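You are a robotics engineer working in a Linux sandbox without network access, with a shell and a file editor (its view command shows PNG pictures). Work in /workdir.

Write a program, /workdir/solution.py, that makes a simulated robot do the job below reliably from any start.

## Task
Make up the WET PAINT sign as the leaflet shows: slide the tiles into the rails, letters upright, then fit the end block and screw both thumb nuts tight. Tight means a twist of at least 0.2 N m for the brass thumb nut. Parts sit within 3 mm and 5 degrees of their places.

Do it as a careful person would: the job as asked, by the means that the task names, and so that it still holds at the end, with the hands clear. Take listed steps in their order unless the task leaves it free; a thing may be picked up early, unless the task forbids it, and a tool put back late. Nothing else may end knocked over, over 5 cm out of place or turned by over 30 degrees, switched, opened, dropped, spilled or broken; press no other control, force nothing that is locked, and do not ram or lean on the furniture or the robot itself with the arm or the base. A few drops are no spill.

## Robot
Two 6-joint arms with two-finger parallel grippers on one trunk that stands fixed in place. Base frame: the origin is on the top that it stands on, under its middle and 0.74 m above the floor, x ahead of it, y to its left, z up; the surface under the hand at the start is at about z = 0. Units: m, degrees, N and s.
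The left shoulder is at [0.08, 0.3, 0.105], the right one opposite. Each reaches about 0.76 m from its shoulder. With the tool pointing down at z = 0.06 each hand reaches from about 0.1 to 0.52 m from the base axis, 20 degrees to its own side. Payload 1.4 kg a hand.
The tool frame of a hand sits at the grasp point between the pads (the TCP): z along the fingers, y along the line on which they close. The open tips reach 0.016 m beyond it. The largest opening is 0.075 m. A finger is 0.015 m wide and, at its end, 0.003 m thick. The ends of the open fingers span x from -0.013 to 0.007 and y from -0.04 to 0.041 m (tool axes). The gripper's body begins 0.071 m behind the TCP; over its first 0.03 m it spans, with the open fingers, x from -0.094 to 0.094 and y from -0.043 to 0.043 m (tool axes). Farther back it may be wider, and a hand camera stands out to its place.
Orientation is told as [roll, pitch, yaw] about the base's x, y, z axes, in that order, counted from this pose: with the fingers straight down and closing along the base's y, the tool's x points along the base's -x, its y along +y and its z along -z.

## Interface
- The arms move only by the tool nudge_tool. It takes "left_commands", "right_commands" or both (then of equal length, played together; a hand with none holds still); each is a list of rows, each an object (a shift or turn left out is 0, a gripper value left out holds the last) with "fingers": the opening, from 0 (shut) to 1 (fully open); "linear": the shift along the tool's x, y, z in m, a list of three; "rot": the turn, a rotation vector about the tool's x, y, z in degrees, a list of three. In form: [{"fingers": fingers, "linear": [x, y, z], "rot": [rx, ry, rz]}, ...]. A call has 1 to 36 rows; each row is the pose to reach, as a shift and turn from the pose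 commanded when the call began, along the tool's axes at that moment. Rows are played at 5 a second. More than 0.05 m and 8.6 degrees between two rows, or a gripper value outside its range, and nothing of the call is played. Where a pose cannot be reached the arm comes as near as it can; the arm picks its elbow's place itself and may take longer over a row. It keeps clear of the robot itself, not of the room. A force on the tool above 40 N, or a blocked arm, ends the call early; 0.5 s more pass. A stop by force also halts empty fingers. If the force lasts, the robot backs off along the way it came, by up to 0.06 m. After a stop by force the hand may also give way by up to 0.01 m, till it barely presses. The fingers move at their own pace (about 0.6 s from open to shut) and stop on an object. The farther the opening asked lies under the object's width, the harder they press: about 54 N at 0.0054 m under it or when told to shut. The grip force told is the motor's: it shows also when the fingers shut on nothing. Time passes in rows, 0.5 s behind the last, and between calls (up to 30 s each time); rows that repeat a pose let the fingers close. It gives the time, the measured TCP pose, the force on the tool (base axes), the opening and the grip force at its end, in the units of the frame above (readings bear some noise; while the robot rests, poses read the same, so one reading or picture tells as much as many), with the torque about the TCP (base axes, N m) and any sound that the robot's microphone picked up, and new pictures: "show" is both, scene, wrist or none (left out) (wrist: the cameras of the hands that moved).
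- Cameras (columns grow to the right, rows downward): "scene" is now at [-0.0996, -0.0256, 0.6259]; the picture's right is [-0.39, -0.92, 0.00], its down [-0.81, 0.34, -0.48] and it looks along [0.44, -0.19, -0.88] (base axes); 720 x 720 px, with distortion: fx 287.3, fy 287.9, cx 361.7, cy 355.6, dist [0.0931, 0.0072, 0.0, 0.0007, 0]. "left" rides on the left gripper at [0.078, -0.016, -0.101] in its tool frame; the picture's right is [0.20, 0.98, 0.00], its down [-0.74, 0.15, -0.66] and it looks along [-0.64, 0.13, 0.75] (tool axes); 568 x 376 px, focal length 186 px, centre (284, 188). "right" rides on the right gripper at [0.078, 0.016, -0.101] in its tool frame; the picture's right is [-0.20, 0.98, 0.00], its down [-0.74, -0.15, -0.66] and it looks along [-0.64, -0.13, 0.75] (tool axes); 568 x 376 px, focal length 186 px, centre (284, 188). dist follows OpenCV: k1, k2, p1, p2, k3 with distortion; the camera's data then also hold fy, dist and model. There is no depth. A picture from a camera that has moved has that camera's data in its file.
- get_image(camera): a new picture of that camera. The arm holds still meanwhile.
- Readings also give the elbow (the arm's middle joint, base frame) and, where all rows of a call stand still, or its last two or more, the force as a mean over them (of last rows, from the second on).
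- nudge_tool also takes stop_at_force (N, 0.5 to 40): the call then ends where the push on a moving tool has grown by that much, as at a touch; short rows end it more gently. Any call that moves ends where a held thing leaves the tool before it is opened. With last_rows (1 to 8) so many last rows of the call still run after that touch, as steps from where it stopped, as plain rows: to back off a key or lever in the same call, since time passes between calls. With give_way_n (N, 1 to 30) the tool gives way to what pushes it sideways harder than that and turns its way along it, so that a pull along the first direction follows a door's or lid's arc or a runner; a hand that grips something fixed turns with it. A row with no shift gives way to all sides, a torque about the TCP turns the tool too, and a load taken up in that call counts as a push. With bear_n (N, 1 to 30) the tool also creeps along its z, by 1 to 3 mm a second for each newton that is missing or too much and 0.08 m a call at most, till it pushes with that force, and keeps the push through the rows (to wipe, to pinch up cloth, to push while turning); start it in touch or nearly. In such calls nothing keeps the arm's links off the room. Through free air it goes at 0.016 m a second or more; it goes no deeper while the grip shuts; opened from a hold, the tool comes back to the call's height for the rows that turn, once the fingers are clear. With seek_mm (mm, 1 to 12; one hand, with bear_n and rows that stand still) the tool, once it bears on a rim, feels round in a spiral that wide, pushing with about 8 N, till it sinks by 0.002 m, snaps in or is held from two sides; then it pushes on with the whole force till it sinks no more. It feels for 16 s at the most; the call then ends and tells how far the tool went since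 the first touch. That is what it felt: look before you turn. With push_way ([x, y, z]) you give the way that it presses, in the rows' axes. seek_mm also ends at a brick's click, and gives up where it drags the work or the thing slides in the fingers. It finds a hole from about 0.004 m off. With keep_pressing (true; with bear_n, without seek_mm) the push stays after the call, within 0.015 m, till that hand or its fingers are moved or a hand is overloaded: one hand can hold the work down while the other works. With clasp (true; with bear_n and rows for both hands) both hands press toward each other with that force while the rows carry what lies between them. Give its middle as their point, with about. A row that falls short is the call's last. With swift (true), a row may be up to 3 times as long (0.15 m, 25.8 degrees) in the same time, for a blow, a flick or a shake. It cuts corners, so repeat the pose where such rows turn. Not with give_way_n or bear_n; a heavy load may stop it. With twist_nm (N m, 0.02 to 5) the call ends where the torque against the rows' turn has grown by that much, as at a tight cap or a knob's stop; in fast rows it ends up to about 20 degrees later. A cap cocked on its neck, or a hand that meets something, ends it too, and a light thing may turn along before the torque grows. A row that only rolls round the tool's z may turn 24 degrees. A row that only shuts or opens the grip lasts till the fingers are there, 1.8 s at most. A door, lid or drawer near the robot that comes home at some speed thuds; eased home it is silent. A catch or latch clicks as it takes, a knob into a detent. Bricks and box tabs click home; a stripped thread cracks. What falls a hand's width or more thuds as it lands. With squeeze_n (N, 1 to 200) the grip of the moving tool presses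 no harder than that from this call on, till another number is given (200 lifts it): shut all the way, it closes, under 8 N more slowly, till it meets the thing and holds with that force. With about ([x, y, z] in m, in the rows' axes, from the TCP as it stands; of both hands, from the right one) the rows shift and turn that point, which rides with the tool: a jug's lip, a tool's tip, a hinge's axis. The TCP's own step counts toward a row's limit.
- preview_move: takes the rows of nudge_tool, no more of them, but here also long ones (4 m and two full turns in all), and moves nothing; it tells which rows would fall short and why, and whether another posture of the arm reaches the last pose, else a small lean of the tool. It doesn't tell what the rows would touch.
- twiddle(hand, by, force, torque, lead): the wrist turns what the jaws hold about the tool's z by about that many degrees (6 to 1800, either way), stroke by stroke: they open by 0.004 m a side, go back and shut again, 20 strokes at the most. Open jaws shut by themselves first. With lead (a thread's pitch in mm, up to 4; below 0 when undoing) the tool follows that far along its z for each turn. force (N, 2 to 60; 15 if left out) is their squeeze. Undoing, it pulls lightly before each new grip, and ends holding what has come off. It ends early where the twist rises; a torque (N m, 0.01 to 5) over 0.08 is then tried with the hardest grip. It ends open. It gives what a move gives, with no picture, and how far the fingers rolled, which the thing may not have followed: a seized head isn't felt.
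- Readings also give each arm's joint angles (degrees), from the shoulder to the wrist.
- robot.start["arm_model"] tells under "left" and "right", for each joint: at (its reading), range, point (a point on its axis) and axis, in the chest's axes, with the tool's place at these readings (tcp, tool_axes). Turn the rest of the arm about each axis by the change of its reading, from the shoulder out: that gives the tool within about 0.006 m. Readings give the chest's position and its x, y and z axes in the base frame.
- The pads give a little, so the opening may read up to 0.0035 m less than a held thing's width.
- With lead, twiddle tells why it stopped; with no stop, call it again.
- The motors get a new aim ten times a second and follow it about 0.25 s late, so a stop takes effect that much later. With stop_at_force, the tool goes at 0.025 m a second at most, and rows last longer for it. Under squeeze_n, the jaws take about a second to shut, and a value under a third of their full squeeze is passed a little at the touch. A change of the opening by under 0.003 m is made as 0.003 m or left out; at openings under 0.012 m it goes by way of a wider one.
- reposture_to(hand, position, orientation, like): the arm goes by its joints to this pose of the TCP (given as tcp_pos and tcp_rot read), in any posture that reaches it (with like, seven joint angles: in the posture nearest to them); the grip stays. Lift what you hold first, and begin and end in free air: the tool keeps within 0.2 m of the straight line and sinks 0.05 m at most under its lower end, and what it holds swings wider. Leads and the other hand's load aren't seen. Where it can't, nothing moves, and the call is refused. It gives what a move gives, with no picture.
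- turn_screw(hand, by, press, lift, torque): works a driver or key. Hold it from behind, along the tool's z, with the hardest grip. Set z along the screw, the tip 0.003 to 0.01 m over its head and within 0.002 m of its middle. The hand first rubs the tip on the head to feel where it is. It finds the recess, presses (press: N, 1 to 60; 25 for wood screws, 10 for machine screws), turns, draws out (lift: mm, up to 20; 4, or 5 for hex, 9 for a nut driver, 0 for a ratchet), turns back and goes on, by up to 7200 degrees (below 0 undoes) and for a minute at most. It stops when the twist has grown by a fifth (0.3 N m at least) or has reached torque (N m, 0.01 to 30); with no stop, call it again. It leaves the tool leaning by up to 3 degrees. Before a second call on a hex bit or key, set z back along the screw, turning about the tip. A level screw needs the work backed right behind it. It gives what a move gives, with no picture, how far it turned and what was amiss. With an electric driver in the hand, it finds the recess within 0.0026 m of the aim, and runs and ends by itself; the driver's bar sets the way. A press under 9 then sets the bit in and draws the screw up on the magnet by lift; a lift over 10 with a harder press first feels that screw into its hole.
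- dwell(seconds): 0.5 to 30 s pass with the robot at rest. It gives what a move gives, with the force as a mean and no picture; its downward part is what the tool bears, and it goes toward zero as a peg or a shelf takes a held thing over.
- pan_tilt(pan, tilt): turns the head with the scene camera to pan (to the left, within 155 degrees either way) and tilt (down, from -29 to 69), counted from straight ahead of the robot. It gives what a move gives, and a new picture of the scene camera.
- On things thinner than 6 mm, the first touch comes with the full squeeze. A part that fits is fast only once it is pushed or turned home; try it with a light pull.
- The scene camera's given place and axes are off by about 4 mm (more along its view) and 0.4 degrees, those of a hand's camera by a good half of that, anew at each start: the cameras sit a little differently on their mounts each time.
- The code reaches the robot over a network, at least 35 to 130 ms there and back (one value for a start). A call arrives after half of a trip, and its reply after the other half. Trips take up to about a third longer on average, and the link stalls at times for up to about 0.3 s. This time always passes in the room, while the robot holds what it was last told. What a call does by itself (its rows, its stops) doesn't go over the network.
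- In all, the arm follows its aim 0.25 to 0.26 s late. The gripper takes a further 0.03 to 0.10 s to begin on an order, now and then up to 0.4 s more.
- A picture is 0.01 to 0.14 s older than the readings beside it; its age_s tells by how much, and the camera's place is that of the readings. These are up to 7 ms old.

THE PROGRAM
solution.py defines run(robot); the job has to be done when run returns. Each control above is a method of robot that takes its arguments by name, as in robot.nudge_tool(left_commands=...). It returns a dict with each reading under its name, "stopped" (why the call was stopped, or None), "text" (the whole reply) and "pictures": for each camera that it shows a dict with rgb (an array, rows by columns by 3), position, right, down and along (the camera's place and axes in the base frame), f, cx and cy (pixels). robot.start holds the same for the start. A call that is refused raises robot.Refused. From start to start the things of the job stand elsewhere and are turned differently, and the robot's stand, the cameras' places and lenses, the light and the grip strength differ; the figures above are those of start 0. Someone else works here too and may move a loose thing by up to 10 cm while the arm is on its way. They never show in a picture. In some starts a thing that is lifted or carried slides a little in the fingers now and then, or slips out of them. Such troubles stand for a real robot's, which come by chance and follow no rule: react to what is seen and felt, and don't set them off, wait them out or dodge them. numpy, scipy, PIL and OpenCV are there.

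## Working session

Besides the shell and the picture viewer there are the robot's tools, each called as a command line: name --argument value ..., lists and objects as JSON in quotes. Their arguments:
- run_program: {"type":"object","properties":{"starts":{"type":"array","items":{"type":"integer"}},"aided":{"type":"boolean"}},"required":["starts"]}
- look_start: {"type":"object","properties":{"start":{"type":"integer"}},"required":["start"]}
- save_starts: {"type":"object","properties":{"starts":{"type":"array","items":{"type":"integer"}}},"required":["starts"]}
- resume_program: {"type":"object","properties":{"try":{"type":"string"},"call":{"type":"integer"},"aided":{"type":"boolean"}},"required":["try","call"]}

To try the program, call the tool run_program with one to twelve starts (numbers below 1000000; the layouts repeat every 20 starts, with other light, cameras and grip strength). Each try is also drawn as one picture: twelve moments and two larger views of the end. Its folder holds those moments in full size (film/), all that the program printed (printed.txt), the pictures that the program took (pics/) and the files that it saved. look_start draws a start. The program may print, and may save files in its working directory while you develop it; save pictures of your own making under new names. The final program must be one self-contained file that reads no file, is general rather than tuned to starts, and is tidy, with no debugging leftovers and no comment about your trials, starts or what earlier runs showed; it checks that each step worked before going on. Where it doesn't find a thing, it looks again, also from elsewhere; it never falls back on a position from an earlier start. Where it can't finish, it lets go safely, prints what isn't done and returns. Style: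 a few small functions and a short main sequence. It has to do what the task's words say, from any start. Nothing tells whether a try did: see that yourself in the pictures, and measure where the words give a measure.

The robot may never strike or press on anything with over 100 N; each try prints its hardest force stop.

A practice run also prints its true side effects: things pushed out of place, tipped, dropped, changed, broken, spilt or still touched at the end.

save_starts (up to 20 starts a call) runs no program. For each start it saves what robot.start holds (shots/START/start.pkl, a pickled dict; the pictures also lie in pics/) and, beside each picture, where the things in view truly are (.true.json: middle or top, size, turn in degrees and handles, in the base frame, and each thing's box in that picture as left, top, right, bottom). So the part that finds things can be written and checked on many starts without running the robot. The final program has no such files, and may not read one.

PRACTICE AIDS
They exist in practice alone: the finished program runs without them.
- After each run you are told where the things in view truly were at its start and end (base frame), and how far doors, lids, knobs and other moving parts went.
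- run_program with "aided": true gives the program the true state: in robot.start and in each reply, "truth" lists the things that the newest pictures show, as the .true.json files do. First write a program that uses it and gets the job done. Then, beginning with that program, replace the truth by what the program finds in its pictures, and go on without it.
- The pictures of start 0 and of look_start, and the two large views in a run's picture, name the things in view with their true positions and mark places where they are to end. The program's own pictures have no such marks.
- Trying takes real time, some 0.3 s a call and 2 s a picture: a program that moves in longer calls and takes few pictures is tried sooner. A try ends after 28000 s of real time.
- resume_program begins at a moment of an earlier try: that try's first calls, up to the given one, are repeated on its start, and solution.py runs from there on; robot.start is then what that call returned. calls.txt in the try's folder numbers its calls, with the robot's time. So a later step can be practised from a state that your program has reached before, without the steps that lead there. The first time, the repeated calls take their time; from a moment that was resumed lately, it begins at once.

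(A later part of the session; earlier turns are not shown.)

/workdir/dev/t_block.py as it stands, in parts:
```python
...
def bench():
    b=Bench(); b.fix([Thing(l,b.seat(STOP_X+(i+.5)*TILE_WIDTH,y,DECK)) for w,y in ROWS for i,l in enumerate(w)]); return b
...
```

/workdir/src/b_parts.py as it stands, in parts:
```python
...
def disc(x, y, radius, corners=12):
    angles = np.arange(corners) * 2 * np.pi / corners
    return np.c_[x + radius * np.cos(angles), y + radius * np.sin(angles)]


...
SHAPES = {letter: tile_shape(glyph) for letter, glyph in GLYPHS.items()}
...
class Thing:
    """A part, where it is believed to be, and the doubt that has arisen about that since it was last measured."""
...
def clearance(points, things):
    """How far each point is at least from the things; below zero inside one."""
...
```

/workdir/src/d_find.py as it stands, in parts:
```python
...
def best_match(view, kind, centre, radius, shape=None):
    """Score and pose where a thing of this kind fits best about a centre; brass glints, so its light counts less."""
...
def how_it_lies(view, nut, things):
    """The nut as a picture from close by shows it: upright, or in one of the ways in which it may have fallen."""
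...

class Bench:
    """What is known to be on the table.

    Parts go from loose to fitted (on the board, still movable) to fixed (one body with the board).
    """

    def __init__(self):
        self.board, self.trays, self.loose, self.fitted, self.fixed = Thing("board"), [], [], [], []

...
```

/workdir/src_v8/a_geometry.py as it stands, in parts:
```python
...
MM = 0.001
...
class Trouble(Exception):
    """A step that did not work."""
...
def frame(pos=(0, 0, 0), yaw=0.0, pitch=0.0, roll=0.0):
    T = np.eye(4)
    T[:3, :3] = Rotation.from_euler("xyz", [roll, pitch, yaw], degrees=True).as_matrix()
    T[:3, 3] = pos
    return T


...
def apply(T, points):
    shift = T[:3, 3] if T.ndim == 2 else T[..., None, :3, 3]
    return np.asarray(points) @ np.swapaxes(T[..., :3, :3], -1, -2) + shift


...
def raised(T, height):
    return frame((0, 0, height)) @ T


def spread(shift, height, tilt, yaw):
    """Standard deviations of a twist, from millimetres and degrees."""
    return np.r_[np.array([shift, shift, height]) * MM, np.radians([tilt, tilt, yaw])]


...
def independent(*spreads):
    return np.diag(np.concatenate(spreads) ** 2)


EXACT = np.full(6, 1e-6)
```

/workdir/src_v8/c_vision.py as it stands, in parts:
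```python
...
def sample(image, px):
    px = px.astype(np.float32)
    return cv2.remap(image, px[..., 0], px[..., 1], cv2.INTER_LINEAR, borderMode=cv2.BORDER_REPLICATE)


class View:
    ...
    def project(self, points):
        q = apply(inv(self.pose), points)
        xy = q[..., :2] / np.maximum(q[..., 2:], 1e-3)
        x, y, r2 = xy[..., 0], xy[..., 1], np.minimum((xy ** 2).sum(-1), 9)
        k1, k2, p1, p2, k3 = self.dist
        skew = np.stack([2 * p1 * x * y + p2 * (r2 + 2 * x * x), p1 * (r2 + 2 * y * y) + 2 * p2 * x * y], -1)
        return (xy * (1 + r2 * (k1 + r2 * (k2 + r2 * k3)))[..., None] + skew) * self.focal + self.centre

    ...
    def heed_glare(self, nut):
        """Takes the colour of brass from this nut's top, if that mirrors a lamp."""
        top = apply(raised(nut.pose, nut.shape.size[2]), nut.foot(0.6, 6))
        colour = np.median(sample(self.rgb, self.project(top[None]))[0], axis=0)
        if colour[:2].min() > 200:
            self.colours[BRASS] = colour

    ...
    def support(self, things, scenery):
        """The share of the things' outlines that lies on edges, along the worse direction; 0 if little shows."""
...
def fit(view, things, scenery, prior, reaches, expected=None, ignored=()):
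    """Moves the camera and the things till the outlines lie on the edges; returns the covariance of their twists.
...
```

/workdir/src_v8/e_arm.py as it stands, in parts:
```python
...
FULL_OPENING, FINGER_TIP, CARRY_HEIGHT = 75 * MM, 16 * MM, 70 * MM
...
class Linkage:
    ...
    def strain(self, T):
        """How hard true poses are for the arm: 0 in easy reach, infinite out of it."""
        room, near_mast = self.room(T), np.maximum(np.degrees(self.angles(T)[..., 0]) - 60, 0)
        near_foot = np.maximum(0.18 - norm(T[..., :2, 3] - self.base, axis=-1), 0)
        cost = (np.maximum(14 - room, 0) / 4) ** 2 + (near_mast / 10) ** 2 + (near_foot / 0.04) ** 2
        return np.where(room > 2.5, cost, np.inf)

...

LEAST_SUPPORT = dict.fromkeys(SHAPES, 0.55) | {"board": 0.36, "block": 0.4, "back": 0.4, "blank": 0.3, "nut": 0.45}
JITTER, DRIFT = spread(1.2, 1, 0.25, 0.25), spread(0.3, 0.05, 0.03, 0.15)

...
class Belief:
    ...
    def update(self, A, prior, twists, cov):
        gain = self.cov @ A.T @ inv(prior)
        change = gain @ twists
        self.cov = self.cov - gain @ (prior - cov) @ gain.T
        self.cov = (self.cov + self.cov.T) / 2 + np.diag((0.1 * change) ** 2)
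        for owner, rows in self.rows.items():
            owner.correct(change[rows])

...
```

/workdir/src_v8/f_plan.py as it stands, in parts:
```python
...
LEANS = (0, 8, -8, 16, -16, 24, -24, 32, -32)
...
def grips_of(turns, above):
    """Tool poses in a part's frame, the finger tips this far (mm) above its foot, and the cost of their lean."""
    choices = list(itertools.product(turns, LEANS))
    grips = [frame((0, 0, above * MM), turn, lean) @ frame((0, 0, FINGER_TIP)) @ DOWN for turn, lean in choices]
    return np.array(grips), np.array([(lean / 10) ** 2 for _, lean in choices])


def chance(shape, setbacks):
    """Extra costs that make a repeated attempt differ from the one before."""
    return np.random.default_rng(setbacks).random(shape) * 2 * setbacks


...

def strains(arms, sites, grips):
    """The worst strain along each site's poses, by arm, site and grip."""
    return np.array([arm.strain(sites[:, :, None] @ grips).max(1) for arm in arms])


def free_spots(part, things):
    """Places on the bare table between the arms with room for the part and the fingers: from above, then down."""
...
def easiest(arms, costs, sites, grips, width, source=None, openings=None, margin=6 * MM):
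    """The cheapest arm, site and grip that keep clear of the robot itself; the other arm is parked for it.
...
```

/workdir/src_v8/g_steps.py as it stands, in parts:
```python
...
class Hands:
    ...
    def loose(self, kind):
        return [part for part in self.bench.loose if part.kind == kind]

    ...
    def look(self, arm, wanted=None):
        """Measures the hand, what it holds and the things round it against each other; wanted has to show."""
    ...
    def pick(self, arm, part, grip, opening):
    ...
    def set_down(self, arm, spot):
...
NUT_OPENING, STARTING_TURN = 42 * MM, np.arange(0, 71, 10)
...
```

```bash
cd /workdir && cat src/g_steps.py src/z_drop.py src/z_debug.py
```

```text
# ---------------------------------------------------------------- seeing and handling

MEETING = (0.3, 0, 0.22)


class Hands:
    """Looks for parts, picks them up and passes them on."""

    def __init__(self, robot):
        self.robot, self.bench = robot, Bench()
        self.arms = [Arm(robot, "left"), Arm(robot, "right")]
        self.belief, self.setbacks = Belief(self.arms), 0
        self.mishaps = Trouble, robot.Refused, ValueError

    def survey(self):
        for arm in self.arms:
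            arm.park()
        reply = self.robot.pan_tilt(pan=(0, -20, 20)[self.setbacks % 3], tilt=62)
        self.bench.survey(View(reply["pictures"]["scene"]))
        self.belief.drop_things()

    def calibrate(self):
        """Finds everything, and learns the errors of both arms afresh from a few views of the board."""
        self.belief = Belief(self.arms)
        self.survey()
        for arm in self.arms:
            x, y = self.bench.board.pose[:2, 3] - arm.base
            swing = min(arm.inward * np.degrees(np.arctan2(y, x)), 45) - 3 * self.setbacks
            for less, radius, height, roll in ((0, 0.25, 0.11, 0), (5, 0.36, 0.09, -45), (40, 0.28, 0.1, 70)):
                arm.travel(arm.around(swing - less, radius, height, arm.inward * roll), opening=FULL_OPENING)
                self.look(arm, None if less else self.bench.board)
            arm.park()

    def other(self, arm):
        return self.arms[1 - self.arms.index(arm)]

    def loose(self, kind):
        return [part for part in self.bench.loose if part.kind == kind]

    def find(self, kind):
        """The loose part of this kind that is nearest to the board's open end; searches the table if none is known."""
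        sweeps = list(itertools.product(self.arms[::-1], ((0, -90), (-40, 90), (-40, -90), (30, 90), (0, 0))))
        while not self.loose(kind):
            if not sweeps:
                raise Trouble(f"no {kind} part is to be found")
            arm, (swing, roll) = sweeps.pop(0)
            if kind in GLYPHS and self.loose("back"):
                self.turn_over(*self.loose("back"))
                self.survey()
            else:
                self.other(arm).park()
                arm.travel(arm.around(swing - 9 * self.setbacks, 0.25, 0.15, roll), opening=FULL_OPENING)
                self.bench.add_seen(self.look(arm))
        return min(self.loose(kind), key=lambda part: norm(part.pose[:3, 3] - self.bench.seat(STUD_X, 0, 0)[:3, 3]))

    def look(self, arm, wanted=None):
        """Measures the hand, what it holds and the things round it against each other; wanted has to show."""
        view = arm.view()
        near = [thing for thing in self.bench.things if thing is wanted or thing is not arm.held
                and apart(thing, view) < 0.25 + thing.shape.size.max() / 2]
        for part in (arm.held, wanted):
            if part and part.kind == "nut":
                view.heed_glare(part)
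        if arm.held:
            self.check_grip(arm, view, near)
        if not any(self.belief.measure(arm, view, near, wanted, effort) for effort in range(3)) and wanted:
            if wanted in self.bench.loose:
                self.bench.loose.remove(wanted)
            raise Trouble(f"the {wanted.kind} is not where it was")
        return view

    def check_grip(self, arm, view, scenery):
        """Measures how the held part sits in the fingers; a nut's small outline tells little of its depth."""
        part = arm.held
        share = 0.125 if part.kind == "nut" else 1
        for doubt, reaches in ((2, (5, 3, 2, 2)), (6, (14, 10, 7, 5, 3, 2, 2))):
            arm.carry()
            fit(view, [part], scenery + [part], independent(EXACT, doubt * spread(1, share, share, 1)), reaches)
            if view.support([part], scenery + [part]) > LEAST_SUPPORT[part.kind]:
                arm.grip = inv(part.pose) @ arm.pose
                corners = np.array(list(itertools.product((-0.53, 0.53), (-0.52, 0.52), (0, 1)))) * part.shape.size
                view.solids.append((hull_planes(apply(inv(view.pose) @ part.pose, corners)), HAND, HAND))
                return
        arm.carry()
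        raise Trouble(f"the {part.kind} sits badly in the hand")

    def pick(self, arm, part, grip, opening):
        planned = part.pose
        arm.travel(arm.leaned(raised(part.pose @ grip, 35 * MM)), opening=opening)
        self.look(arm, part)
        if (abs(twist_between(planned, part.pose)) > spread(20, 20, 20, 20)).any():
            raise Trouble(f"the {part.kind} has been moved")
        arm.line(raised(part.pose @ grip, 15 * MM))
        self.look(arm, part)
        arm.arrive(raised(part.pose @ grip, 12 * MM), spread(1.2, 2, 1, 1))
        arm.arrive(part.pose @ grip, spread(1.2, 1, 1, 1), 4, 6 * MM)
        arm.fingers(0)
        if abs(part.shape.size[:2] - arm.opening).min() > 4 * MM:
            raise Trouble(f"the fingers missed the {part.kind}")
        arm.held, arm.grip, arm.came_from = part, inv(part.pose) @ arm.pose, part.pose
        arm.rise(15 * MM)

    def set_down(self, arm, spot):
        part = arm.held
        arm.travel(arm.leaned(raised(spot @ arm.grip, 20 * MM)))
        self.look(arm)
        arm.line(raised(spot @ arm.grip, -2 * MM), 4 * MM)
        if part.pose[2, 3] > spot[2, 3] + 6 * MM:
            raise Trouble(f"something is in the way of the {part.kind}")
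        part.pose, part.doubt = frame((*part.pose[:2, 3], spot[2, 3]), yaw_of(part.pose)), level(6, 3)
        self.let_go(arm)

    def let_go(self, arm):
        arm.held = None
        arm.fingers(arm.opening + 8 * MM)
        arm.rise(25 * MM)

    def fetch(self, part, places):
        """Gets a part into a hand that can take it to one of the places, given in the board's frame.

        Returns the arm, the grip that was planned and the place.
        """
        for _ in range(3):
            goals = self.bench.board.pose @ places
            arm, grip, opening, goal = plan_move(self.arms, self.bench.things, part, goals, self.setbacks)
            self.pick(arm, part, grip, opening)
            if np.ndim(goal) == 0:
                return arm, grip, places[goal]
            self.set_down(arm, goal)
        raise Trouble(f"the {part.kind} cannot be brought to the board")

    def turn_over(self, back):
        """Passes a tile that lies face down to the other hand in the air, and lays it down face up."""
        meetings = [[frame(MEETING, roll=roll) @ frame(yaw=turn)] for roll in (-90, 90) for turn in (-90, 90)]
        giver, _, place = self.fetch(back, inv(self.bench.board.pose) @ meetings)
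        giver.travel(self.bench.board.pose @ place[0] @ giver.grip)
        taker, tile = self.other(giver), Thing("blank", back.pose @ frame((0, 0, back.shape.size[2]), pitch=180))
        grips, leans = grips_of((0, 180), 0)
        grip = grips[np.argmin(taker.strain(tile.pose @ grips) + leans)]
        spots = free_spots(back, self.bench.things)[:, 1]
        spot = spots[np.argmin(taker.strain(spots @ grip) + norm(spots[:, :3, 3] - MEETING, axis=1))]
        taker.travel(tile.pose @ frame((0, 0, 50 * MM)) @ grip, opening=FULL_OPENING)
        taker.line(tile.pose @ grip)
        taker.settle(tile.pose @ grip, spread(1.5, 1.5, 2, 2))
        taker.held, taker.grip, taker.came_from = tile, grip, spot
        taker.fingers(0)
        giver.held = None
        giver.fingers(FULL_OPENING)
        giver.line(back.pose @ frame((0, 0, 50 * MM)) @ giver.grip)
        giver.park()
        self.set_down(taker, spot)

    def free_hands(self):
        """Puts back what a hand holds and lifts the hands clear."""
        for arm in self.arms:
            if arm.came_from is None:
                arm.held = None
            if arm.held:
                with contextlib.suppress(*self.mishaps):
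                    arm.rise(15 * MM)
                    self.set_down(arm, arm.came_from)
            if arm.held:
                with contextlib.suppress(*self.mishaps):
                    arm.line(raised(arm.pose, arm.came_from[2, 3] - arm.held.pose[2, 3]), 4 * MM)
            if not arm.parked:
                with contextlib.suppress(*self.mishaps):
                    self.let_go(arm)

    def recover(self):
        """Frees the hands and finds everything anew; after several setbacks it also measures the arms again."""
        self.free_hands()
        if self.setbacks == 4:
            self.calibrate()
        else:
            self.survey()

    def persist(self, name, step, *args):
        """Does a step, and after a mishap tries again."""
        for self.setbacks in range(7):
            try:
                if self.setbacks:
                    self.recover()
                return step(*args)
            except self.mishaps as mishap:
                print(f"{name}: {mishap}")
        raise Trouble(name)


# ---------------------------------------------------------------- the steps of the leaflet

APRON_X, ENTERED_X, FINGER_GAP = 137, 77, 7
PITCH, NUT_CAUGHT, NUT_DOWN = 1.0, STUD_TOP - 6, DECK + BLOCK_HEIGHT
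NUT_OPENING, STARTING_TURN = 42 * MM, np.arange(0, 71, 10)
TIGHT, AMPLY_TIGHT = 0.24, 0.33
FEELERS = np.array([(0, 0, 0), (1.7, 0, 0), (-1.7, 0, 0), (0, 1.4, 0), (0, -1.4, 0)]) * MM


def on_board(*places):
    """Poses in the board's frame, from x, y, z (mm) and turn."""
    return np.array([frame(np.array(place[:3]) * MM, *place[3:]) for place in places])


def round_stud(y, height, turns):
    return on_board(*[(STUD_X, y, height, turn) for turn in turns])


def home_x(index):
    return STOP_X + (index + 0.5) * TILE_WIDTH


class SignMaker(Hands):
    def fitted_at(self, y):
        """The movable parts in the rail or on the stud at y."""
        return [part for part in self.bench.fitted if abs(self.bench.place_of(part)[1] - y) < 10]

    def shove_row(self, tiles, y, x):
        """Notes that the last of the tiles in a rail has pushed the others on, and how roughly that is known."""
        for tile in tiles[::-1]:
            x = min(x, self.bench.place_of(tile)[0])
            tile.pose, tile.doubt = self.bench.seat(x, y, DECK), level(4, 2)
            x -= TILE_WIDTH

    def fit_tile(self, letter, y, index):
        """Slides a tile into its rail, far enough to leave room for the next."""
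        tile, row = self.find(letter), self.fitted_at(y)
        end = max(ENTERED_X, home_x(index) + FINGER_GAP)
        x, side, _, turn = self.bench.place_of(tile)
        if abs(side - y) < 5 and abs(wrap(turn, SYMMETRY.get(letter, 360))) < 10 and 0 < x < APRON_X - 5:
            arm = self.push(row + [tile], y, end)
        else:
            way = on_board((APRON_X, y, DECK + 15), (APRON_X, y, DECK), (end, y, DECK))
            arm, grip, _ = self.fetch(tile, way[None])
            self.slide(arm, grip, y, end)
            self.shove_row(row, y, end + 3 - TILE_WIDTH - FINGER_GAP)
            self.shove_row([tile], y, end + 3)
        self.look(arm, tile)
        x, side, _, turn = self.bench.place_of(tile)
        if x > end + 9 or abs(side - y) > 2.5 or abs(turn) > 5:
            raise Trouble("the tile is not in its rail")
        self.bench.mount(tile)

    def slide(self, arm, grip, y, end):
        """Lays the held tile before the rail and slides it in between the loosened fingers."""
        seat = self.bench.seat
        arm.travel(arm.leaned(seat(APRON_X, y, DECK + 30) @ arm.grip))
        self.look(arm, self.bench.board)
        arm.line(seat(APRON_X, y, DECK + 5) @ arm.grip)
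        self.look(arm, self.bench.board)
        short = arm.settle(seat(APRON_X, y, DECK + 0.5) @ arm.grip, spread(0.9, 1, 1, 1))
        if (abs(short) > spread(2.5, 2.5, 4, 4)).any():
            raise Trouble("the tile does not come to lie before its rail")
        arm.held = None
        arm.fingers((TILE_WIDTH + 3.5) * MM)
        arm.line(seat(end, y, DECK + 0.5) @ grip, 6 * MM)
        arm.settle(seat(end, y, DECK + 0.5) @ grip, spread(4, 4, 4, 4), 2)
        arm.rise(25 * MM)

    def push(self, tiles, y, x):
        """Pushes the last of the tiles along its rail to x with shut fingers; returns the arm."""
        start, end = self.bench.place_of(tiles[-1])[0] + TILE_WIDTH / 2 + 14, x + TILE_WIDTH / 2 + 2
        way = on_board((start, y, DECK + 20), (start, y, DECK), (end, y, DECK))
        grips, leans = grips_of((90, 270), 5)
        sites = (self.bench.board.pose @ way)[None]
        costs = strains(self.arms, sites, grips) + leans + [[[arm.parked]] for arm in self.arms]
        arm, _, choice = easiest(self.arms, costs, sites, grips, 0)
        grip = grips[choice]
        arm.travel(self.bench.board.pose @ way[0] @ grip, opening=0)
        self.look(arm, self.bench.board)
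        arm.arrive(self.bench.board.pose @ way[1] @ grip, spread(1.5, 1, 1.5, 1.5), 4)
        arm.line(self.bench.board.pose @ way[2] @ grip, 4 * MM)
        arm.settle(self.bench.board.pose @ way[2] @ grip, spread(1.2, 2, 3, 3), 2)
        arm.line(self.bench.seat(end + 10, y, DECK + 25) @ grip)
        self.shove_row(tiles, y, x)
        return arm

    def pack_row(self, y):
        """Pushes a full row up to the fixed block."""
        row, more = self.fitted_at(y), 1.5
        for _ in range(3):
            arm = self.push(row, y, home_x(len(row) - 1) - more)
            for index, tile in enumerate(row):
                tile.pose = self.bench.seat(home_x(index), y, DECK)
            self.look(arm, row[-1])
            short = self.bench.place_of(row[-1])[0] - home_x(len(row) - 1)
            if short < 1.3:
                break
            more += min(short, 2.5)
        else:
            raise Trouble("the row does not go home")
        for index, tile in enumerate(row):
            tile.pose = self.bench.seat(home_x(index), y, DECK)
        self.bench.fix(row)

    def onto_stud(self, arm, place, aside, within):
        """Centres the held part over the stud tips and lowers it 5 mm onto them.

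        place is in the board's frame; aside shifts it along the tool's axes, to feel for the hole.
        """
        def goal(height):
            return raised(self.bench.board.pose @ place, height * MM) @ arm.grip @ frame(aside)

        arm.travel(arm.leaned(goal(12)))
        self.look(arm, self.bench.board)
        arm.line(goal(3))
        for _ in range(2):
            self.look(arm, self.bench.board)
            arm.settle(goal(1.5), within, 12)
        arm.settle(goal(-5), within, 5)

    def fit_block(self):
        """Lowers the end block over both studs; how far the hand sinks tells that it has gone on."""
        block, heights = self.find("block"), (STUD_TOP, STUD_TOP + 5, DECK)
        places = np.array([on_board(*[(STUD_X, 0, z, turn) for z in heights]) for turn in (0, 180)])
        arm, _, place = self.fetch(block, places)
        for aside in FEELERS:
            self.onto_stud(arm, place[0], 0.6 * aside, spread(0.35, 1, 0.7, 0.2))
            if self.bench.place_of(block)[2] < STUD_TOP - 3:
                break
        else:
            raise Trouble("the block does not go onto the studs")
        arm.arrive(raised(self.bench.board.pose @ place[2], 3 * MM) @ arm.grip, spread(3, 2.5, 4, 4), 2, 3 * MM)
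        self.let_go(arm)
        block.pose, block.doubt = self.bench.board.pose @ place[2], spread(0.5, 2, 1, 0.3)
        self.check_block(arm, block)

    def check_block(self, arm, block):
        """Measures how the block has come to lie; the gap between it and the rails shows as a dark line."""
        bench = self.bench
        bench.board.shape = joined(bench.board, [Thing("shadow", bench.seat(RAIL_END - 0.5, 0, DECK))])
        self.look(arm)
        x, y, z, turn = bench.place_of(block)
        if z > DECK + 3:
            raise Trouble("the block is not down")
        block.pose = bench.seat(x, y, DECK) @ frame(yaw=turn)
        bench.fix([block])

    def fit_nut(self, y):
        """Screws a nut onto a stud till it is tight, and checks that it is down on the block."""
        nut = self.fitted_at(y)[0] if self.fitted_at(y) else self.start_nut(y)
        arm = self.tighten(nut, y)
        nut.pose, nut.doubt = self.bench.seat(STUD_X, y, NUT_DOWN), spread(0.5, 2, 0.05, 0.05)
        self.look(arm, nut)
        if self.bench.place_of(nut)[2] > NUT_DOWN + 2.5:
            raise Trouble("the nut is tight but not down")
        self.bench.fix([nut])

    def start_nut(self, y):
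        """Sets a nut on its stud and turns it till the thread catches."""
        nut = self.find("nut")
        places = np.array([round_stud(y, STUD_TOP + 3, turn - STARTING_TURN) for turn in range(0, 360, 30)])
        arm, _, place = self.fetch(nut, places)
        turns, origin = yaw_of(place[0]) - STARTING_TURN, arm.came_from
        for aside in FEELERS:
            self.onto_stud(arm, round_stud(y, STUD_TOP, turns)[0], aside, spread(0.4, 1, 1, 2))
            arm.came_from = None
            arm.follow(self.bench.board.pose @ round_stud(y, STUD_TOP - 8, turns[1:]) @ arm.grip)
            self.look(arm)
            if self.bench.place_of(nut)[2] < STUD_TOP - 3:
                self.bench.mount(nut)
                self.let_go(arm)
                return nut
            arm.follow(self.bench.board.pose @ round_stud(y, STUD_TOP - 2, turns[-2::-1]) @ arm.grip)
            arm.came_from = origin
        raise Trouble("the nut does not catch")

    def plan_strokes(self, y):
        """The arm, the grip and the turns of the longest easy stroke round a stud."""
        arcs = [start - np.linspace(0, span, 13) for span in (198, 160, 120, 80, 50) for start in range(0, 360, 15)]
        ways = [[*round_stud(y, STUD_TOP + 10, arc[:1]), *round_stud(y, NUT_CAUGHT - 3, arc)] for arc in arcs]
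        sites = self.bench.board.pose @ np.array(ways)
        grips, leans = grips_of([0], 5.5)
        costs = strains(self.arms, sites, grips) + leans + [[(200 - np.ptp(arc)) / 12] for arc in arcs]
        costs += chance(costs.shape, self.setbacks) + [[[arm.parked]] for arm in self.arms]
        arm, site, grip = easiest(self.arms, costs, sites, grips, NUT_OPENING, margin=(12 - self.setbacks) * MM)
        return arm, grips[grip], arcs[site]

    def tighten(self, nut, y):
        """Turns a nut stroke by stroke, till the wrist has twice felt that it is tight; returns the arm."""
        board, (arm, grip, arc) = self.bench.board, self.plan_strokes(y)
        height, frictions, wrung = np.clip(self.bench.place_of(nut)[2], NUT_DOWN, NUT_CAUGHT), [0.12], []
        arm.travel(board.pose @ round_stud(y, height + 18, arc)[0] @ grip, opening=NUT_OPENING)
        for _ in range(int(3600 / np.ptp(arc))):
            nut.pose, nut.doubt = self.bench.seat(STUD_X, y, height), spread(0.5, 1, 0.05, 0.05)
            self.look(arm, board)
            if self.turn_nut(arm, nut, board.pose @ round_stud(y, height, arc) @ grip):
                wrung.append(self.wring(arm, np.median(frictions)))
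            else:
                frictions.append(arm.twist)
            if sum(twist > np.median(frictions) + TIGHT for twist in wrung) >= 2:
                self.let_go(arm)
                return arm
            turned = wrap(arc[0] - yaw_of(inv(board.pose) @ arm.pose @ inv(grip)) - 100) + 100
            height = max(height - PITCH * turned / 360, NUT_DOWN)
            arm.fingers(NUT_OPENING)
            passed = arc[arc[0] - arc <= max(turned, 0) + 10]
            arm.follow(board.pose @ round_stud(y, height, passed[::-1]) @ grip, turn=6)
        raise Trouble("the nut does not get tight")

    def turn_nut(self, arm, nut, way):
        """Grips the nut and turns it along the way; tells whether it resisted before the end."""
        arm.arrive(way[0], spread(1.2, 1.2, 1.5, 3), 4)
        arm.fingers(0)
        if abs(arm.opening - nut.shape.size[0]) > 4 * MM:
            self.bench.fitted.remove(nut)
            raise Trouble("the nut is not on its stud")
        return arm.follow(way[1:], turn=6, twist_nm=0.22)

    def wring(self, arm, friction):
        """Turns on in small steps and returns the highest twist.

        It ends at an ample twist, at a slip once the nut is tight, or before the pads roll off the nut.
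        """
        most, start = 0, arm.pose
        for _ in range(14):
            if arm.barred:
                raise Trouble("the robot itself is in the way of the turn")
            if arm.inward * arm.joints[5] > arm.limits[5, 1] - np.radians(9):
                break
            arm.play([nudged(arm.aim, np.radians([0, 0, 0, 0, 0, -3]))] * 4)
            most = max(most, arm.twist)
            enough = TIGHT if arm.twist < most - 0.12 else AMPLY_TIGHT
            if most > friction + enough or norm(arm.pose[:2, 3] - start[:2, 3]) > 3.3 * MM:
                break
        return most


def run(robot):
    maker = SignMaker(robot)
    try:
        maker.persist("finding the parts", maker.calibrate)
        for word, y in ROWS:
            for index, letter in enumerate(word):
                maker.persist(f"tile {index + 1} of {word}", maker.fit_tile, letter, y, index)
            maker.persist(f"pushing {word} home", maker.pack_row, y)
        maker.persist("the end block", maker.fit_block)
        for y in (STUD_Y, -STUD_Y):
            maker.persist("a thumb nut", maker.fit_nut, y)
        print("The sign is made up.")
    except Trouble as step:
        print(f"Not done: {step} and what follows it.")
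    maker.free_hands()
    for arm in maker.arms:
        with contextlib.suppress(*maker.mishaps):
            arm.park()

_play=Arm.play; _rng=np.random.default_rng(); _todo={}
def _pl(self,aims,opening=None,**o):
    part=self.held
    key=part and (part.kind if part.kind in('nut','block') else 'tile')
    if part and len(aims)>12 and self.came_from is not None and _todo.get(key,0)>0 and not _todo.get('busy') and _rng.random()<(0.25 if key=='tile' else 1):
        _todo[key]-=1; _todo['busy']=True
        _play(self,aims[:int(_rng.integers(4,len(aims)-1))],opening,**o)
        print(' DROP',part.kind,(part.pose[:3,3]*1000).round(),'on board',np.array(_todo['m'].bench.place_of(part)))
        self.held=None; w=self.opening; self.fingers(w+4*MM); self.fingers(0); raise Trouble('dropped on purpose')
    return _play(self,aims,opening,**o)
Arm.play=_pl
_p2=Hands.persist
def _p3(self,name,step,*a):
    if 'm' not in _todo: _todo.update(m=self,nut=2,block=1,tile=1)
    _todo['busy']=False
    return _p2(self,name,step,*a)
Hands.persist=_p3


# ---- development only
import pickle, traceback, time as _time
np.set_printoptions(precision=1,suppress=True,linewidth=220)
_N=[0]; _T=[0,None]; _CALLS=[]
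def fmt(t): return np.r_[t[:3]*1000,np.degrees(t[3:])]
def overlay(view,things,scenery,sc=2):
    im=cv2.resize(view.rgb[:,:,::-1].astype(np.uint8),None,fx=sc,fy=sc,interpolation=cv2.INTER_CUBIC)
    for t in things:
        idx,tg,n,st,_=view.edges(t,scenery,2); px=view.project(apply(t.pose,t.shape.points[idx])); off=((tg-px)*n).sum(1)
        for p,o,s in zip(px,off,st):
            x,y=((p+.5)*sc-.5).round().astype(int); im[y:y+2,x:x+2]=(0,255,0) if abs(o)<1.2 and s>.15 else (255,0,255)
    return im
class _Robot:
    def __init__(s,r): s._r=r; s.start=r.start; s.Refused=r.Refused; s.calls=0
    def __getattr__(s,name):
        def call(**k):
            r=getattr(s._r,name)(**k); s.calls+=1; _T[0]=r.get('time',_T[0]); _T[1]=r.get('truth',_T[1]); _T[2:]=[s.calls]
            if name=='nudge_tool' and (r['stopped'] and 'torque grew' not in r['stopped'] or 'out of reach' in r['text']): print('   !! call',s.calls,[l.replace('approached as far as the arm can','').replace('the arm would meet ','')[:200] for l in r['text'].split('\n') if 'stopped' in l or 'out of reach' in l])
            if name=='nudge_tool':
                odd=[l[:200] for l in r['text'].split('\n') if not re.match(r'(time|left.|right.|chest|head pan|$)',l) and 'stopped' not in l and 'out of reach' not in l]
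                if odd: print('   !! odd',s.calls,odd)
                _CALLS.append((s.calls,k,r['text']))
            if 'twist_nm' in k: print('   stroke twist',r['left_wrist_torque' if 'left_commands' in k else 'right_wrist_torque'][2])
            snd=[l for l in r['text'].split('\n') if 'sound' in l or 'heard' in l or 'thud' in l or 'crack' in l]
            if snd: print('   !! sound',s.calls,snd)
            return r
        return call
_view=Arm.view
def _v(self):
    self.last_view=_view(self); return self.last_view
Arm.view=_v
_look=Hands.look
def _l(self,arm,wanted=None):
    p0=arm.pose; g0=arm.grip; _N[0]+=1; ok='FAIL'
    try:
        r=_look(self,arm,wanted); ok=''; return r
    finally:
        v=arm.last_view; near=[t for t in self.bench.things if t is not arm.held]
        sup=[(t,v.support([t],near)) for t in near]
        im=overlay(v,near,near); h=''
        if arm.held:
            v.solids=v.solids[:3]; h=' held %s %.2f'%(fmt(twist_between(inv(g0),inv(arm.grip))),v.support([arm.held],near+[arm.held]) or 0)
            im2=overlay(v,[arm.held],near+[arm.held]); m=(im2[...,1]==255)&(im2[...,0]==0)|(im2[...,1]==0)&(im2[...,0]==255); im[m]=im2[m]
        print(' L%d c%d %s %s%s'%(_N[0],_T[2],arm.hand[0],ok,fmt(twist_between(p0,arm.pose))),' '.join('%s%s:%.2f'%('>'*(t is wanted),t.kind,s) for t,s in sup if (t is wanted or 0<s<.55 and t.kind!='tray'))+h+''.join(' @%s'%np.array(self.bench.place_of(t)) for t in [arm.held]+self.bench.loose+self.bench.fitted[-1:] if t and (t.kind in('nut','block') or t is wanted) and abs(self.bench.place_of(t)[0]-120)<45 and abs(self.bench.place_of(t)[1])<80))
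        cv2.imwrite('o%03d.jpg'%_N[0],im,[1,80])
Hands.look=_l
_pm=plan_move
def plan_move(arms,things,part,places,chance):
    c=_T[2]; arm,grip,op,goal=_pm(arms,things,part,places,chance)
    print(' plan',part.kind,(part.pose[:3,3]*1000).round(),arm.hand,'turn %.0f lean %.0f op %.0f'%(yaw_of(grip@DOWN),tilt_of(grip@DOWN),op*1000),goal if np.ndim(goal)==0 else 'relay %s %.0f'%((goal[:2,3]*1000).round(),yaw_of(goal)),'calls',_T[2]-c)
    return arm,grip,op,goal
_ps=Hands.persist
def _p(self,name,step,*a):
    print('==',name,'t=%.0f call %s'%(_T[0],_T[2:]))
    r=_ps(self,name,step,*a)
    return r
Hands.persist=_p
_sv=Bench.survey
def _s(self,view):
    _N[0]+=1
    try: _sv(self,view)
    finally:
        print(' S%d'%_N[0],' '.join('%s%s:%.2f'%(t.kind,(t.pose[:3,3]*1000).round().astype(int).tolist() if t.kind in('board','nut','block') or t.doubt[2]>MM else '',view.support([t],self.things) or 0) for t in self.things))
        cv2.imwrite('o%03d.jpg'%_N[0],overlay(view,self.things,self.things)[240:1000],[1,85])
Bench.survey=_s
_pst=SignMaker.plan_strokes
def _pp(self,y):
    arm,grip,arc=_pst(self,y); print(' strokes',arm.hand,'lean %.0f'%tilt_of(grip@DOWN),arc[[0,-1]]); return arm,grip,arc
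SignMaker.plan_strokes=_pp
_wr=SignMaker.wring
def _w(self,arm,e):
    m=_wr(self,arm,e); print('  wring %.2f/%.2f'%(m,e)); return m
SignMaker.wring=_w
_st=Arm.settle
def _se(self,goal,within,tries=8):
    c=_T[2]; m=_st(self,goal,within,tries)
    if (abs(m)>within).any(): print('   settle left',fmt(m),_T[2]-c)
    return m
Arm.settle=_se
_cal=Hands.calibrate
def _c(self):
    _cal(self)
    for a in self.arms: print(' cal',a.hand,np.degrees(a.errors[:6]),fmt(a.errors[6:12]),'lens',fmt(twist_between(np.eye(4),a.lens)),'%.2f'%a.lens_support)
Hands.calibrate=_c
_ms=Belief.measure
def _m(self,arm,view,things,wanted,effort):
    if effort: print('   effort',effort)
    return _ms(self,arm,view,things,wanted,effort)
Belief.measure=_m
_run=run
def run(robot):
    with open('out.txt','w') as f, contextlib.redirect_stdout(f):
        t0=_time.time(); _T[2:]=[0]
        try: _run(_Robot(robot))
        except Exception: traceback.print_exc(file=f)
        pickle.dump(_CALLS,open('calls.pkl','wb'))
        print('END t=%.0f calls %d real %.0f'%(_T[0],_T[2],_time.time()-t0))
def assume(m,rows=0,block=False,nuts=()):
    b=m.bench; parts=[Thing(l,b.seat(home_x(i),y,DECK)) for w,y in ROWS[:rows] for i,l in enumerate(w)]
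    if block: parts+=[Thing('block',b.seat(STUD_X,0,DECK))]
    parts+=[Thing('nut',b.seat(STUD_X,y,DECK+BLOCK_HEIGHT)) for y in nuts]; b.fix(parts)
def verbose(robot):
    can=Arm.can
    def c(self,poses,op,mg):
        pm=robot._r.preview_move; txt=[]
        class P:
            def preview_move(s,**k): r=pm(**k); txt.append(r['text']); return r
        old=self.robot; self.robot=P(); ok=can(self,poses,op,mg); self.robot=old
        print(self.hand[0],ok,np.degrees(self.angles(poses[-1])).round().astype(int),(poses[-1][:3,3]*1000).round().astype(int),re.sub(r'(, \d+)+(, \d+)',r'..\2',txt[0])[27:150].replace('\n','|')); return ok
    Arm.can=c
```

```bash
cd /workdir && for d in runs/046_start*; do echo "--- $d"; grep -n "DROP nut\|^a thumb\|^Not\|^The sign" $d/out.txt | cut -c1-150; done; ls dev | head -80; grep -l "DROP nut" runs/*/out.txt
```

```text
--- runs/046_start502
143: DROP nut [ 402. -300.   49.] on board [138.8  75.6  49.4  -0.3]
144:a thumb nut: dropped on purpose
150:a thumb nut: the nut is not where it was
156:a thumb nut: the nut is not where it was
164:a thumb nut: the fingers missed the nut
178:a thumb nut: the nut is not where it was
217:a thumb nut: the nut does not catch
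230:a thumb nut: the nut sits badly in the hand
231:Not done: a thumb nut and what follows it.
--- runs/046_start504
263:Not done: the end block and what follows it.
--- runs/046_start505
140: DROP nut [ 378. -306.   50.] on board [143.4  69.1  50.3  -5.6]
141:a thumb nut: dropped on purpose
183: DROP nut [ 306. -464.   48.] on board [305.5   6.7  47.9 -76.1]
184:a thumb nut: dropped on purpose
221:The sign is made up.
--- runs/046_start507
214:Not done: the end block and what follows it.
--- runs/046_start509
176: DROP nut [ 250. -164.   50.] on board [  -8.8 -279.9   49.7  135.7]
177:a thumb nut: dropped on purpose
208:a thumb nut: the nut does not catch
240:a thumb nut: the nut does not catch
259:a thumb nut: the nut is not on its stud
316:a thumb nut: the nut does not get tight
355:a thumb nut: the nut does not get tight
394:a thumb nut: the nut does not get tight
395:Not done: a thumb nut and what follows it.
--- runs/046_start511
184:Not done: the end block and what follows it.
--- runs/046_start513
240:Not done: the end block and what follows it.
--- runs/046_start516
173: DROP nut [351. 131.  49.] on board [101.1   9.6  48.7 141.1]
174:a thumb nut: dropped on purpose
180:a thumb nut: the nut is not where it was
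233:a thumb nut: the nut is not where it was
239:a thumb nut: the nut is not where it was
249:a thumb nut: the nut is not where it was
260: DROP nut [354.  60.  49.] on board [ 97.1 -60.7  48.5 -62.7]
261:a thumb nut: dropped on purpose
275:a thumb nut: the nut is not where it was
281:a thumb nut: the nut is not where it was
287:a thumb nut: the nut is not where it was
288:Not done: a thumb nut and what follows it.
D.pkl
D2.pkl
armfit.py
ba.py
d.txt
data.py
fric.py
fric2.py
geom.py
kin.py
lib.py
rect.py
t1.py
t_back.py
t_block.py
t_cam.py
t_cand.py
t_col.py
t_crop.py
t_ekf.py
t_find.py
t_finger.py
t_glare.py
t_ik.py
t_leaf.py
t_lens.py
t_lens2.py
t_lies.py
t_model.py
t_model2.py
t_nut.py
t_nut2.py
t_onboard.py
t_plan.py
t_reg.py
t_rim.py
t_rough.py
t_rough2.py
t_screw.py
t_screw2.py
t_shade.py
vis.py
runs/046_start502/out.txt
runs/046_start505/out.txt
runs/046_start509/out.txt
runs/046_start516/out.txt
```

```bash
cd /workdir && cat dev/t_rough.py; cat dev/t_lies.py; diff -r src src_v8 | grep -v "^Only" | head -150
```

```text
import sys; sys.path.insert(0,'/workdir/dev')
from t_lies import *
out=[]
for r in sorted(glob.glob('/workdir/runs/0[34]*_start*')):
  try: cs=list(cases(r))
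  except Exception: continue
  for f,p,L in cs:
        v=load(f); ps=[m for m,s,_ in patches(v,BRASS,120,70) if norm(m[:2]-p[:2])<.045]
        nut=Thing('nut',frame((*(ps[0][:2] if ps else p[:2]),p[2]))); v.heed_glare(nut)
        tr=how_it_lies(v,nut,[]); w=max(t[0] for t in tr[2:]); g=tr[0][1]
        res=[]
        for r0,r1 in ((4,10),(5,9)):
            rings=np.array([np.c_[disc(0,0,x,24),np.full(24,13.8)] for x in np.arange(r0,r1+.1,1)])*MM
            b=sample(v.feat,v.project(apply(g.pose,rings)))[...,0]
            res+=[np.percentile(abs(np.diff(b,2,axis=0)).max(0),70),np.percentile(np.ptp(b,axis=0),70)]
        out.append((r[-12:],L,tr[0][0],w,*res))
pickle.dump(out,open('/workdir/tmp/rough.pkl','wb'))
print(len(out))
for o in sorted(out,key=lambda o:-o[4])[:34]: print(o[0],o[1],'up %.2f wheel %.2f | %.3f %.3f | %.3f %.3f'%o[2:])
print('wheel margin'); 
for o in sorted(out,key=lambda o:o[2]-o[3])[:22]: print(o[0],o[1],'up %.2f wheel %.2f | %.3f %.3f | %.3f %.3f'%o[2:])
print(np.percentile([o[4:] for o in out],50,axis=0))
import sys; sys.path.insert(0,'/workdir/dev')
from t_block import *
import re
def hand_pics(r): return [f for f in sorted(glob.glob(r+'/pics/*t.png'),key=num) if num(f)>0]
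def cases(r):
    """(file, nut z) of the first look of each nut pick in a dev run"""
    k=0; pics=hand_pics(r); z=None
    for l in open(r+'/out.txt'):
        m=re.match(r' plan nut \[ *(\S+) +(\S+) +(\S+)\]',l)
        if m: z=[float(x)/1000 for x in m.groups()]
        if re.match(r' L\d+ ',l):
            if z is not None: yield pics[k],z,l.split()[0]; z=None
            k+=1
if __name__=='__main__':
  for r in sys.argv[1:]:
    for f,p,L in cases('/workdir/runs/'+r):
        v=load(f); t0=time.time()
        tcp=v.pose[:3,3]; ps=[m for m,s,_ in patches(v,BRASS,120,70) if norm(m[:2]-p[:2])<.045]
        nut=Thing('nut',frame((*(ps[0][:2] if ps else p[:2]),p[2]))); v.heed_glare(nut)
        tr=how_it_lies(v,nut,[]); w=max(tr[2:],key=lambda t:t[0])
        print(r[-3:],L,'up %.2f down %.2f wheel %.2f (%d)'%(tr[0][0],tr[1][0],w[0],yaw_of(w[1].pose)),'%.1fs'%(time.time()-t0),flush=True)
diff -r src/b_parts.py src_v8/b_parts.py
59c59
<     A prism that tapers has two outlines. lying is the pose of the prisms, if they do not stand as given.
---
>     A prism that tapers has two outlines.
62c62
<     def __init__(self, prisms, step=3.0, lying=np.eye(4)):
---
>     def __init__(self, prisms, step=3.0):
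66c66
<             low, high = (apply(lying, np.c_[ring, np.full(len(ring), z)] * MM) for ring, z in zip(rings, (z0, z1)))
---
>             low, high = (np.c_[ring, np.full(len(ring), z)] * MM for ring, z in zip(rings, (z0, z1)))
118,122d117
< SHAPES["upturned nut"] = Shape([(disc(0, 0, 13.15, 32), 0, 10, BRASS, BRASS), (disc(0, 0, 6.5), 10, 13.8, BRASS, BRASS),
<                                 (disc(0, 0, 2.9), 13.8, 13.85, HOLE, HOLE)])
< SHAPES["standing nut"] = Shape(SHAPES["nut"].prisms + [(disc(0, 0, 2.9), -0.05, 0, HOLE, HOLE)],
<                                lying=frame((0, 8.8 * MM, 13.15 * MM), roll=90))
< RIM_HEIGHT = {"nut": 8.8, "upturned nut": 5, "standing nut": 13.15}
diff -r src/d_find.py src_v8/d_find.py
47c47
<                     BROWN: (redder > 0.12) & (abs(yellower - 0.14) < 0.16) & (light < -0.08),
---
>                     BROWN: (redder > 0.13) & (abs(yellower - 0.2) < 0.22) & (light < -0.08),
51,52c51
<     mask = cv2.morphologyEx(mask.astype(np.uint8), cv2.MORPH_OPEN, np.ones((7, 7) if material == BROWN else (1, 1)))
<     count, labels, stats, _ = cv2.connectedComponentsWithStats(mask)
---
>     count, labels, stats, _ = cv2.connectedComponentsWithStats(mask.astype(np.uint8))
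80,83c79
<     """The tiles, block and nuts that show, as if they lay on the table; a tile face down is a "back".
< 
<     Small patches of brass are the board's screws. On the board's busy ground a part need match less well.
<     """
---
>     """The tiles, block and nuts that show, as if they lay on the table; a tile face down is a "back"."""
85,92c81,85
<     brass = [middle for middle, size, _ in patches(view, BRASS, 120, 70) if max(size) > 18]
<     white = [middle for middle, _, _ in patches(view, FACE, 1300, 80, parts)]
<     brown = [middle for middle, size, _ in patches(view, BROWN, 4000, 202, [screwed_block])
<              if max(size) > 165 and min(size) < 82]
<     for kind, count, least, found in (("nut", 2, 0.66, brass), ("back", 1, 0.52, white), ("block", 1, 0.42, brown)):
<         tried = sorted((best_match(view, kind, middle, 22 * MM) for middle in found), key=lambda match: -match[0])
<         parts += [Thing(kind, pose) for score, pose in tried[:count]
<                   if score > least - 0.12 * (clearance(pose[None, :3, 3], [board])[0] < 5 * MM)]
---
>     for kind, count, least, found in (("nut", 2, 0.66, patches(view, BRASS, 120, 70, [screwed_block])),
>                                       ("back", 1, 0.52, patches(view, FACE, 1300, 80, parts)),
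>                                       ("block", 1, 0.55, patches(view, BROWN, 4000, 230, [board]))):
>         tried = sorted((best_match(view, kind, middle, 22 * MM) for middle, _, _ in found), key=lambda m: -m[0])
>         parts += [Thing(kind, pose) for score, pose in tried[:count] if score > least]
96,109d88
< def how_it_lies(view, nut, things):
<     """The nut as a picture from close by shows it: upright, or in one of the ways in which it may have fallen."""
<     scenery, eye = [thing for thing in things if thing is not nut], view.pose
<     seen = best_match(view, "nut", nut.pose[:3, 3], 30 * MM)[1][:3, 3]
<     middle, tried = seen + (0, 0, 9 * MM), []
<     for kind, turn in [("nut", 0), ("upturned nut", 0)] + [("standing nut", turn) for turn in range(0, 360, 30)]:
<         guess = Thing(kind)
<         along_sight = (RIM_HEIGHT[kind] - 9) * MM / (eye[2, 3] - middle[2])
<         guess.pose = frame((*(middle + along_sight * (eye[:3, 3] - middle))[:2], seen[2]), turn)
<         fit(view, [guess], scenery + [guess], independent(EXACT, spread(3, 1, 2, 10)), (5, 3, 2))
<         tried.append((view.support([guess], scenery + [guess]), guess))
<     return tried
< 
< 
181,182c160,161
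<         """Moves a part along the line of sight, from the table onto what lies under it or would hide it."""
<         foot, top = apply(part.pose, part.foot(0.8, 13)), (0, 0, part.shape.size[2])
---
>         """Moves a part along the line of sight, from the table onto what lies under it."""
>         sky = part.pose[:3, 3] + (0, 0, 1)
184,186c163
<         hidden = np.mean(cast(eye, foot + top, bodies)[1] < 1) > 0.4
<         source = eye - top if hidden else part.pose[:3, 3] + (0, 0, 1)
<         heights = source[2] * (1 - np.minimum(cast(source, foot, bodies)[1], 1))
---
>         heights = 1 - np.minimum(cast(sky, apply(part.pose, part.foot(0.8, 13)), bodies)[1], 1)
```

```bash
cd /workdir && cp -r src src_wip1 && python3 - <<'E'
import re
def sub(f,a,b):
    s=open(f).read(); assert s.count(a)==1,(f,a,s.count(a)); open(f,'w').write(s.replace(a,b))
s=open('src/d_find.py').read()
i=s.index('def how_it_lies'); j=s.index('class Bench')
s=s[:i]+'''def how_it_lies(view, nut, things):
    """The nut as a picture from close by shows it: upright, standing on its rim, or upturned with an uneven top."""
    scenery, seen = [thing for thing in things if thing is not nut], best_match(view, "nut", nut.pose[:3, 3], 0.03)[1]
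    sight, supports = view.pose[:3, 3] - seen[:3, 3], {}
    nearer = seen[:3, 3] + 4 * MM * sight / sight[2] * (1, 1, 0)
    for guess in [Thing("nut", seen)] + [Thing("standing nut", frame(nearer, turn)) for turn in range(0, 360, 30)]:
        fit(view, [guess], scenery + [guess], independent(EXACT, spread(3, 1, 2, 10)), (5, 3, 2))
        supports[guess] = view.support([guess], scenery + [guess]) - 0.2 * (guess.kind != "nut")
    best = max(supports, key=supports.get)
    rings = np.array([np.c_[disc(0, 0, radius, 24), np.full(24, 13.8)] for radius in range(5, 10)]) * MM
    bends = abs(np.diff(sample(view.feat, view.project(apply(best.pose, rings)))[..., 0], 2, axis=0)).max(0)
    upturned = best.kind == "nut" and supports[best] > 0.45 and np.percentile(bends, 70) > 0.032
    return Thing("upturned nut", best.pose) if upturned else best


'''+s[j:]
open('src/d_find.py','w').write(s)
sub('src/b_parts.py','RIM_HEIGHT = {"nut": 8.8, "upturned nut": 5, "standing nut": 13.15}\n','')
sub('src/e_arm.py','''LEAST_SUPPORT = dict.fromkeys(SHAPES, 0.55) | {"board": 0.36, "block": 0.4, "back": 0.4, "blank": 0.3, "nut": 0.45}
''','''LEAST_SUPPORT = {kind: 0.45 if "nut" in kind else 0.55 for kind in SHAPES}
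LEAST_SUPPORT.update(board=0.36, block=0.4, back=0.4, blank=0.3)
''')
sub('src/g_steps.py','if part and part.kind == "nut":','if part and "nut" in part.kind:')
sub('src/g_steps.py','share = 0.125 if part.kind == "nut" else 1','share = 0.125 if "nut" in part.kind else 1')
sub('src/g_steps.py','''opening=opening)
        self.look(arm, part)
''','''opening=opening)
        if part.kind == "nut" and self.setbacks:
            self.check_upright(arm, part)
        self.look(arm, part)
''')
sub('src/g_steps.py','''    def free_hands(self):
''','''    def check_upright(self, arm, nut):
        """Looks whether a nut has fallen over. One that has is tipped onto its next side, and has to be found anew."""
        view = self.look(arm)
        view.heed_glare(nut)
        fallen = how_it_lies(view, nut, self.bench.things)
        if fallen.kind != "nut":
            self.bench.loose[self.bench.loose.index(nut)] = fallen
            self.tip_over(fallen)
            raise Trouble(f"it was a fallen, {fallen.kind}")

    def tip_over(self, nut):
        """Takes a nut with the hand leaning one way, and sets it down with the hand leaning the other way."""
        angle, above, turns = TIPS[nut.kind]
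        tipped, others = frame(roll=angle), [thing for thing in self.bench.things if thing is not nut]
        grips = frame((0, 0, above * MM), roll=-angle / 2) @ grips_of((90, 270), 0)[0][::len(LEANS)]
        sites = np.array([[raised(nut.pose, 15 * MM), nut.pose] @ frame(yaw=turn) for turn in turns])
        costs = strains(self.arms, sites, grips) + cramping(sites[:, 1:] @ grips, others)
        arm, site, grip = easiest(self.arms, costs + chance(costs.shape, self.setbacks), sites, grips, NUT_OPENING)
        nut.pose = sites[site, 1]
        self.pick(arm, nut, grips[grip], NUT_OPENING)
        spots = free_spots(nut, others)[:, 1] @ raised(tipped, -apply(tipped, nut.shape.points)[:, 2].min())
        self.set_down(arm, spots[np.argmin(arm.strain(spots @ arm.grip) + cramping(spots @ arm.grip, others))])

    def free_hands(self):
''')
sub('src/g_steps.py','''MEETING = (0.3, 0, 0.22)
''','''MEETING, NUT_OPENING = (0.3, 0, 0.22), 42 * MM
# For a fallen nut: how far to tip it about its x, the height of the finger tips (mm), the turns that look alike.
TIPS = {"upturned nut": (80, 5, range(0, 360, 30)), "standing nut": (-60, 9, [0])}
''')
sub('src/g_steps.py','''NUT_OPENING, STARTING_TURN = 42 * MM, np.arange(0, 71, 10)
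''','''STARTING_TURN = np.arange(0, 71, 10)
''')
sub('src/f_plan.py','''def strains(arms''','''def cramping(tools, things):
    """The cost of bringing a leaning hand close to the things, for any array of tool poses."""
    points = [(x, y, z) for x, z in ((-94, -71), (0, FINGER_TIP / MM), (94, -71)) for y in (-43, 0, 43)]
    return np.maximum(30 - clearance(apply(tools, np.array(points) * MM), things).min(-1) / MM, 0) / 3


def strains(arms''')
E
cat dev/t_block.py | head -40; cat dev/t_reg.py
```

```text
import sys,pickle,glob,time,json
from PIL import Image
exec(''.join(open('/workdir/src/'+f).read() for f in ('a_geometry.py','b_parts.py','c_vision.py','d_find.py')))
def load(f):
    p=json.load(open(f.replace('.png','.json'))); p['rgb']=np.array(Image.open(f).convert('RGB')); return View(p)
num=lambda f:int(f.split('/')[-1].split('_')[0])
def bench():
    b=Bench(); b.fix([Thing(l,b.seat(STOP_X+(i+.5)*TILE_WIDTH,y,DECK)) for w,y in ROWS for i,l in enumerate(w)]); return b
if __name__=='__main__':
  ims=[]
  for r,true in ((504,(.483,-.305)),(513,(.381,-.292)),(507,(.226,-.107)),(511,(.3,-.317))):
    f=sorted(glob.glob(f'/workdir/runs/046_start{r}/pics/*scene.png'),key=num)[-1]
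    v=load(f); b=bench(); b.survey(v); sb=Thing("block", b.board.pose @ frame((-STUD_X * MM, 0, 0)))
    print(r,[((m*1000).round().tolist()[:2],np.round(s).tolist(),'%.2f'%best_match(v,'block',m,22*MM)[0]) for m,s,_ in patches(v,BROWN,2000,500,[sb])],'at truth %.2f'%best_match(v,'block',(*true,0),22*MM)[0])
    grid=np.dstack(np.meshgrid(np.arange(-50,600,2),np.arange(-800,750,2),[13]))*MM; px=v.project(grid); chart,shown=sample(v.feat,px),v.inside(px)
    grey=shown&(norm(chart[...,1:],axis=-1)<.2); light,redder,yellower=np.moveaxis(chart-np.median(chart[grey],axis=0),-1,0)
    m=shown&(redder>.13)&(abs(yellower-.2)<.22)&(light<-.08)
    i,j=int((true[1]+.8)/.002),int((true[0]+.05)/.002); print('   colour at truth',np.round([a[i-3:i+3,j-3:j+3].mean() for a in (light,redder,yellower)],2))
    rgb=sample(v.rgb,px); rgb[m]=rgb[m]*.4+(0,150,0); ims.append(rgb[100:560].astype(np.uint8))
  Image.fromarray(np.hstack(ims)).save('/workdir/tmp/v.png')
import sys,pickle,glob,time,json
from PIL import Image
def ns(d):
    g={}; exec(''.join(open('/workdir/'+d+'/'+f).read() for f in ('a_geometry.py','b_parts.py','c_vision.py','d_find.py')),g); return g
A,B=ns('src_v8'),ns('src'); import numpy as np
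num=lambda f:int(f.split('/')[-1].split('_')[0])
for r in sorted(glob.glob('/workdir/runs/04[1245]_start*'))[int(sys.argv[1])::2]:
    f=[f for f in sorted(glob.glob(r+'/pics/*scene.png'),key=num) if num(f)>0][0]
    p=json.load(open(f.replace('.png','.json'))); p['rgb']=np.array(Image.open(f).convert('RGB')); out=[]
    for g in (A,B):
        b=g['Bench'](); b.survey(g['View'](p)); out.append([(t.kind,*(t.pose[:3,3]*1000).round().tolist()) for t in b.loose])
    print(r[-12:],len(out[0]),'same' if out[0]==out[1] else (set(out[0])-set(out[1]),set(out[1])-set(out[0])),flush=True)
```

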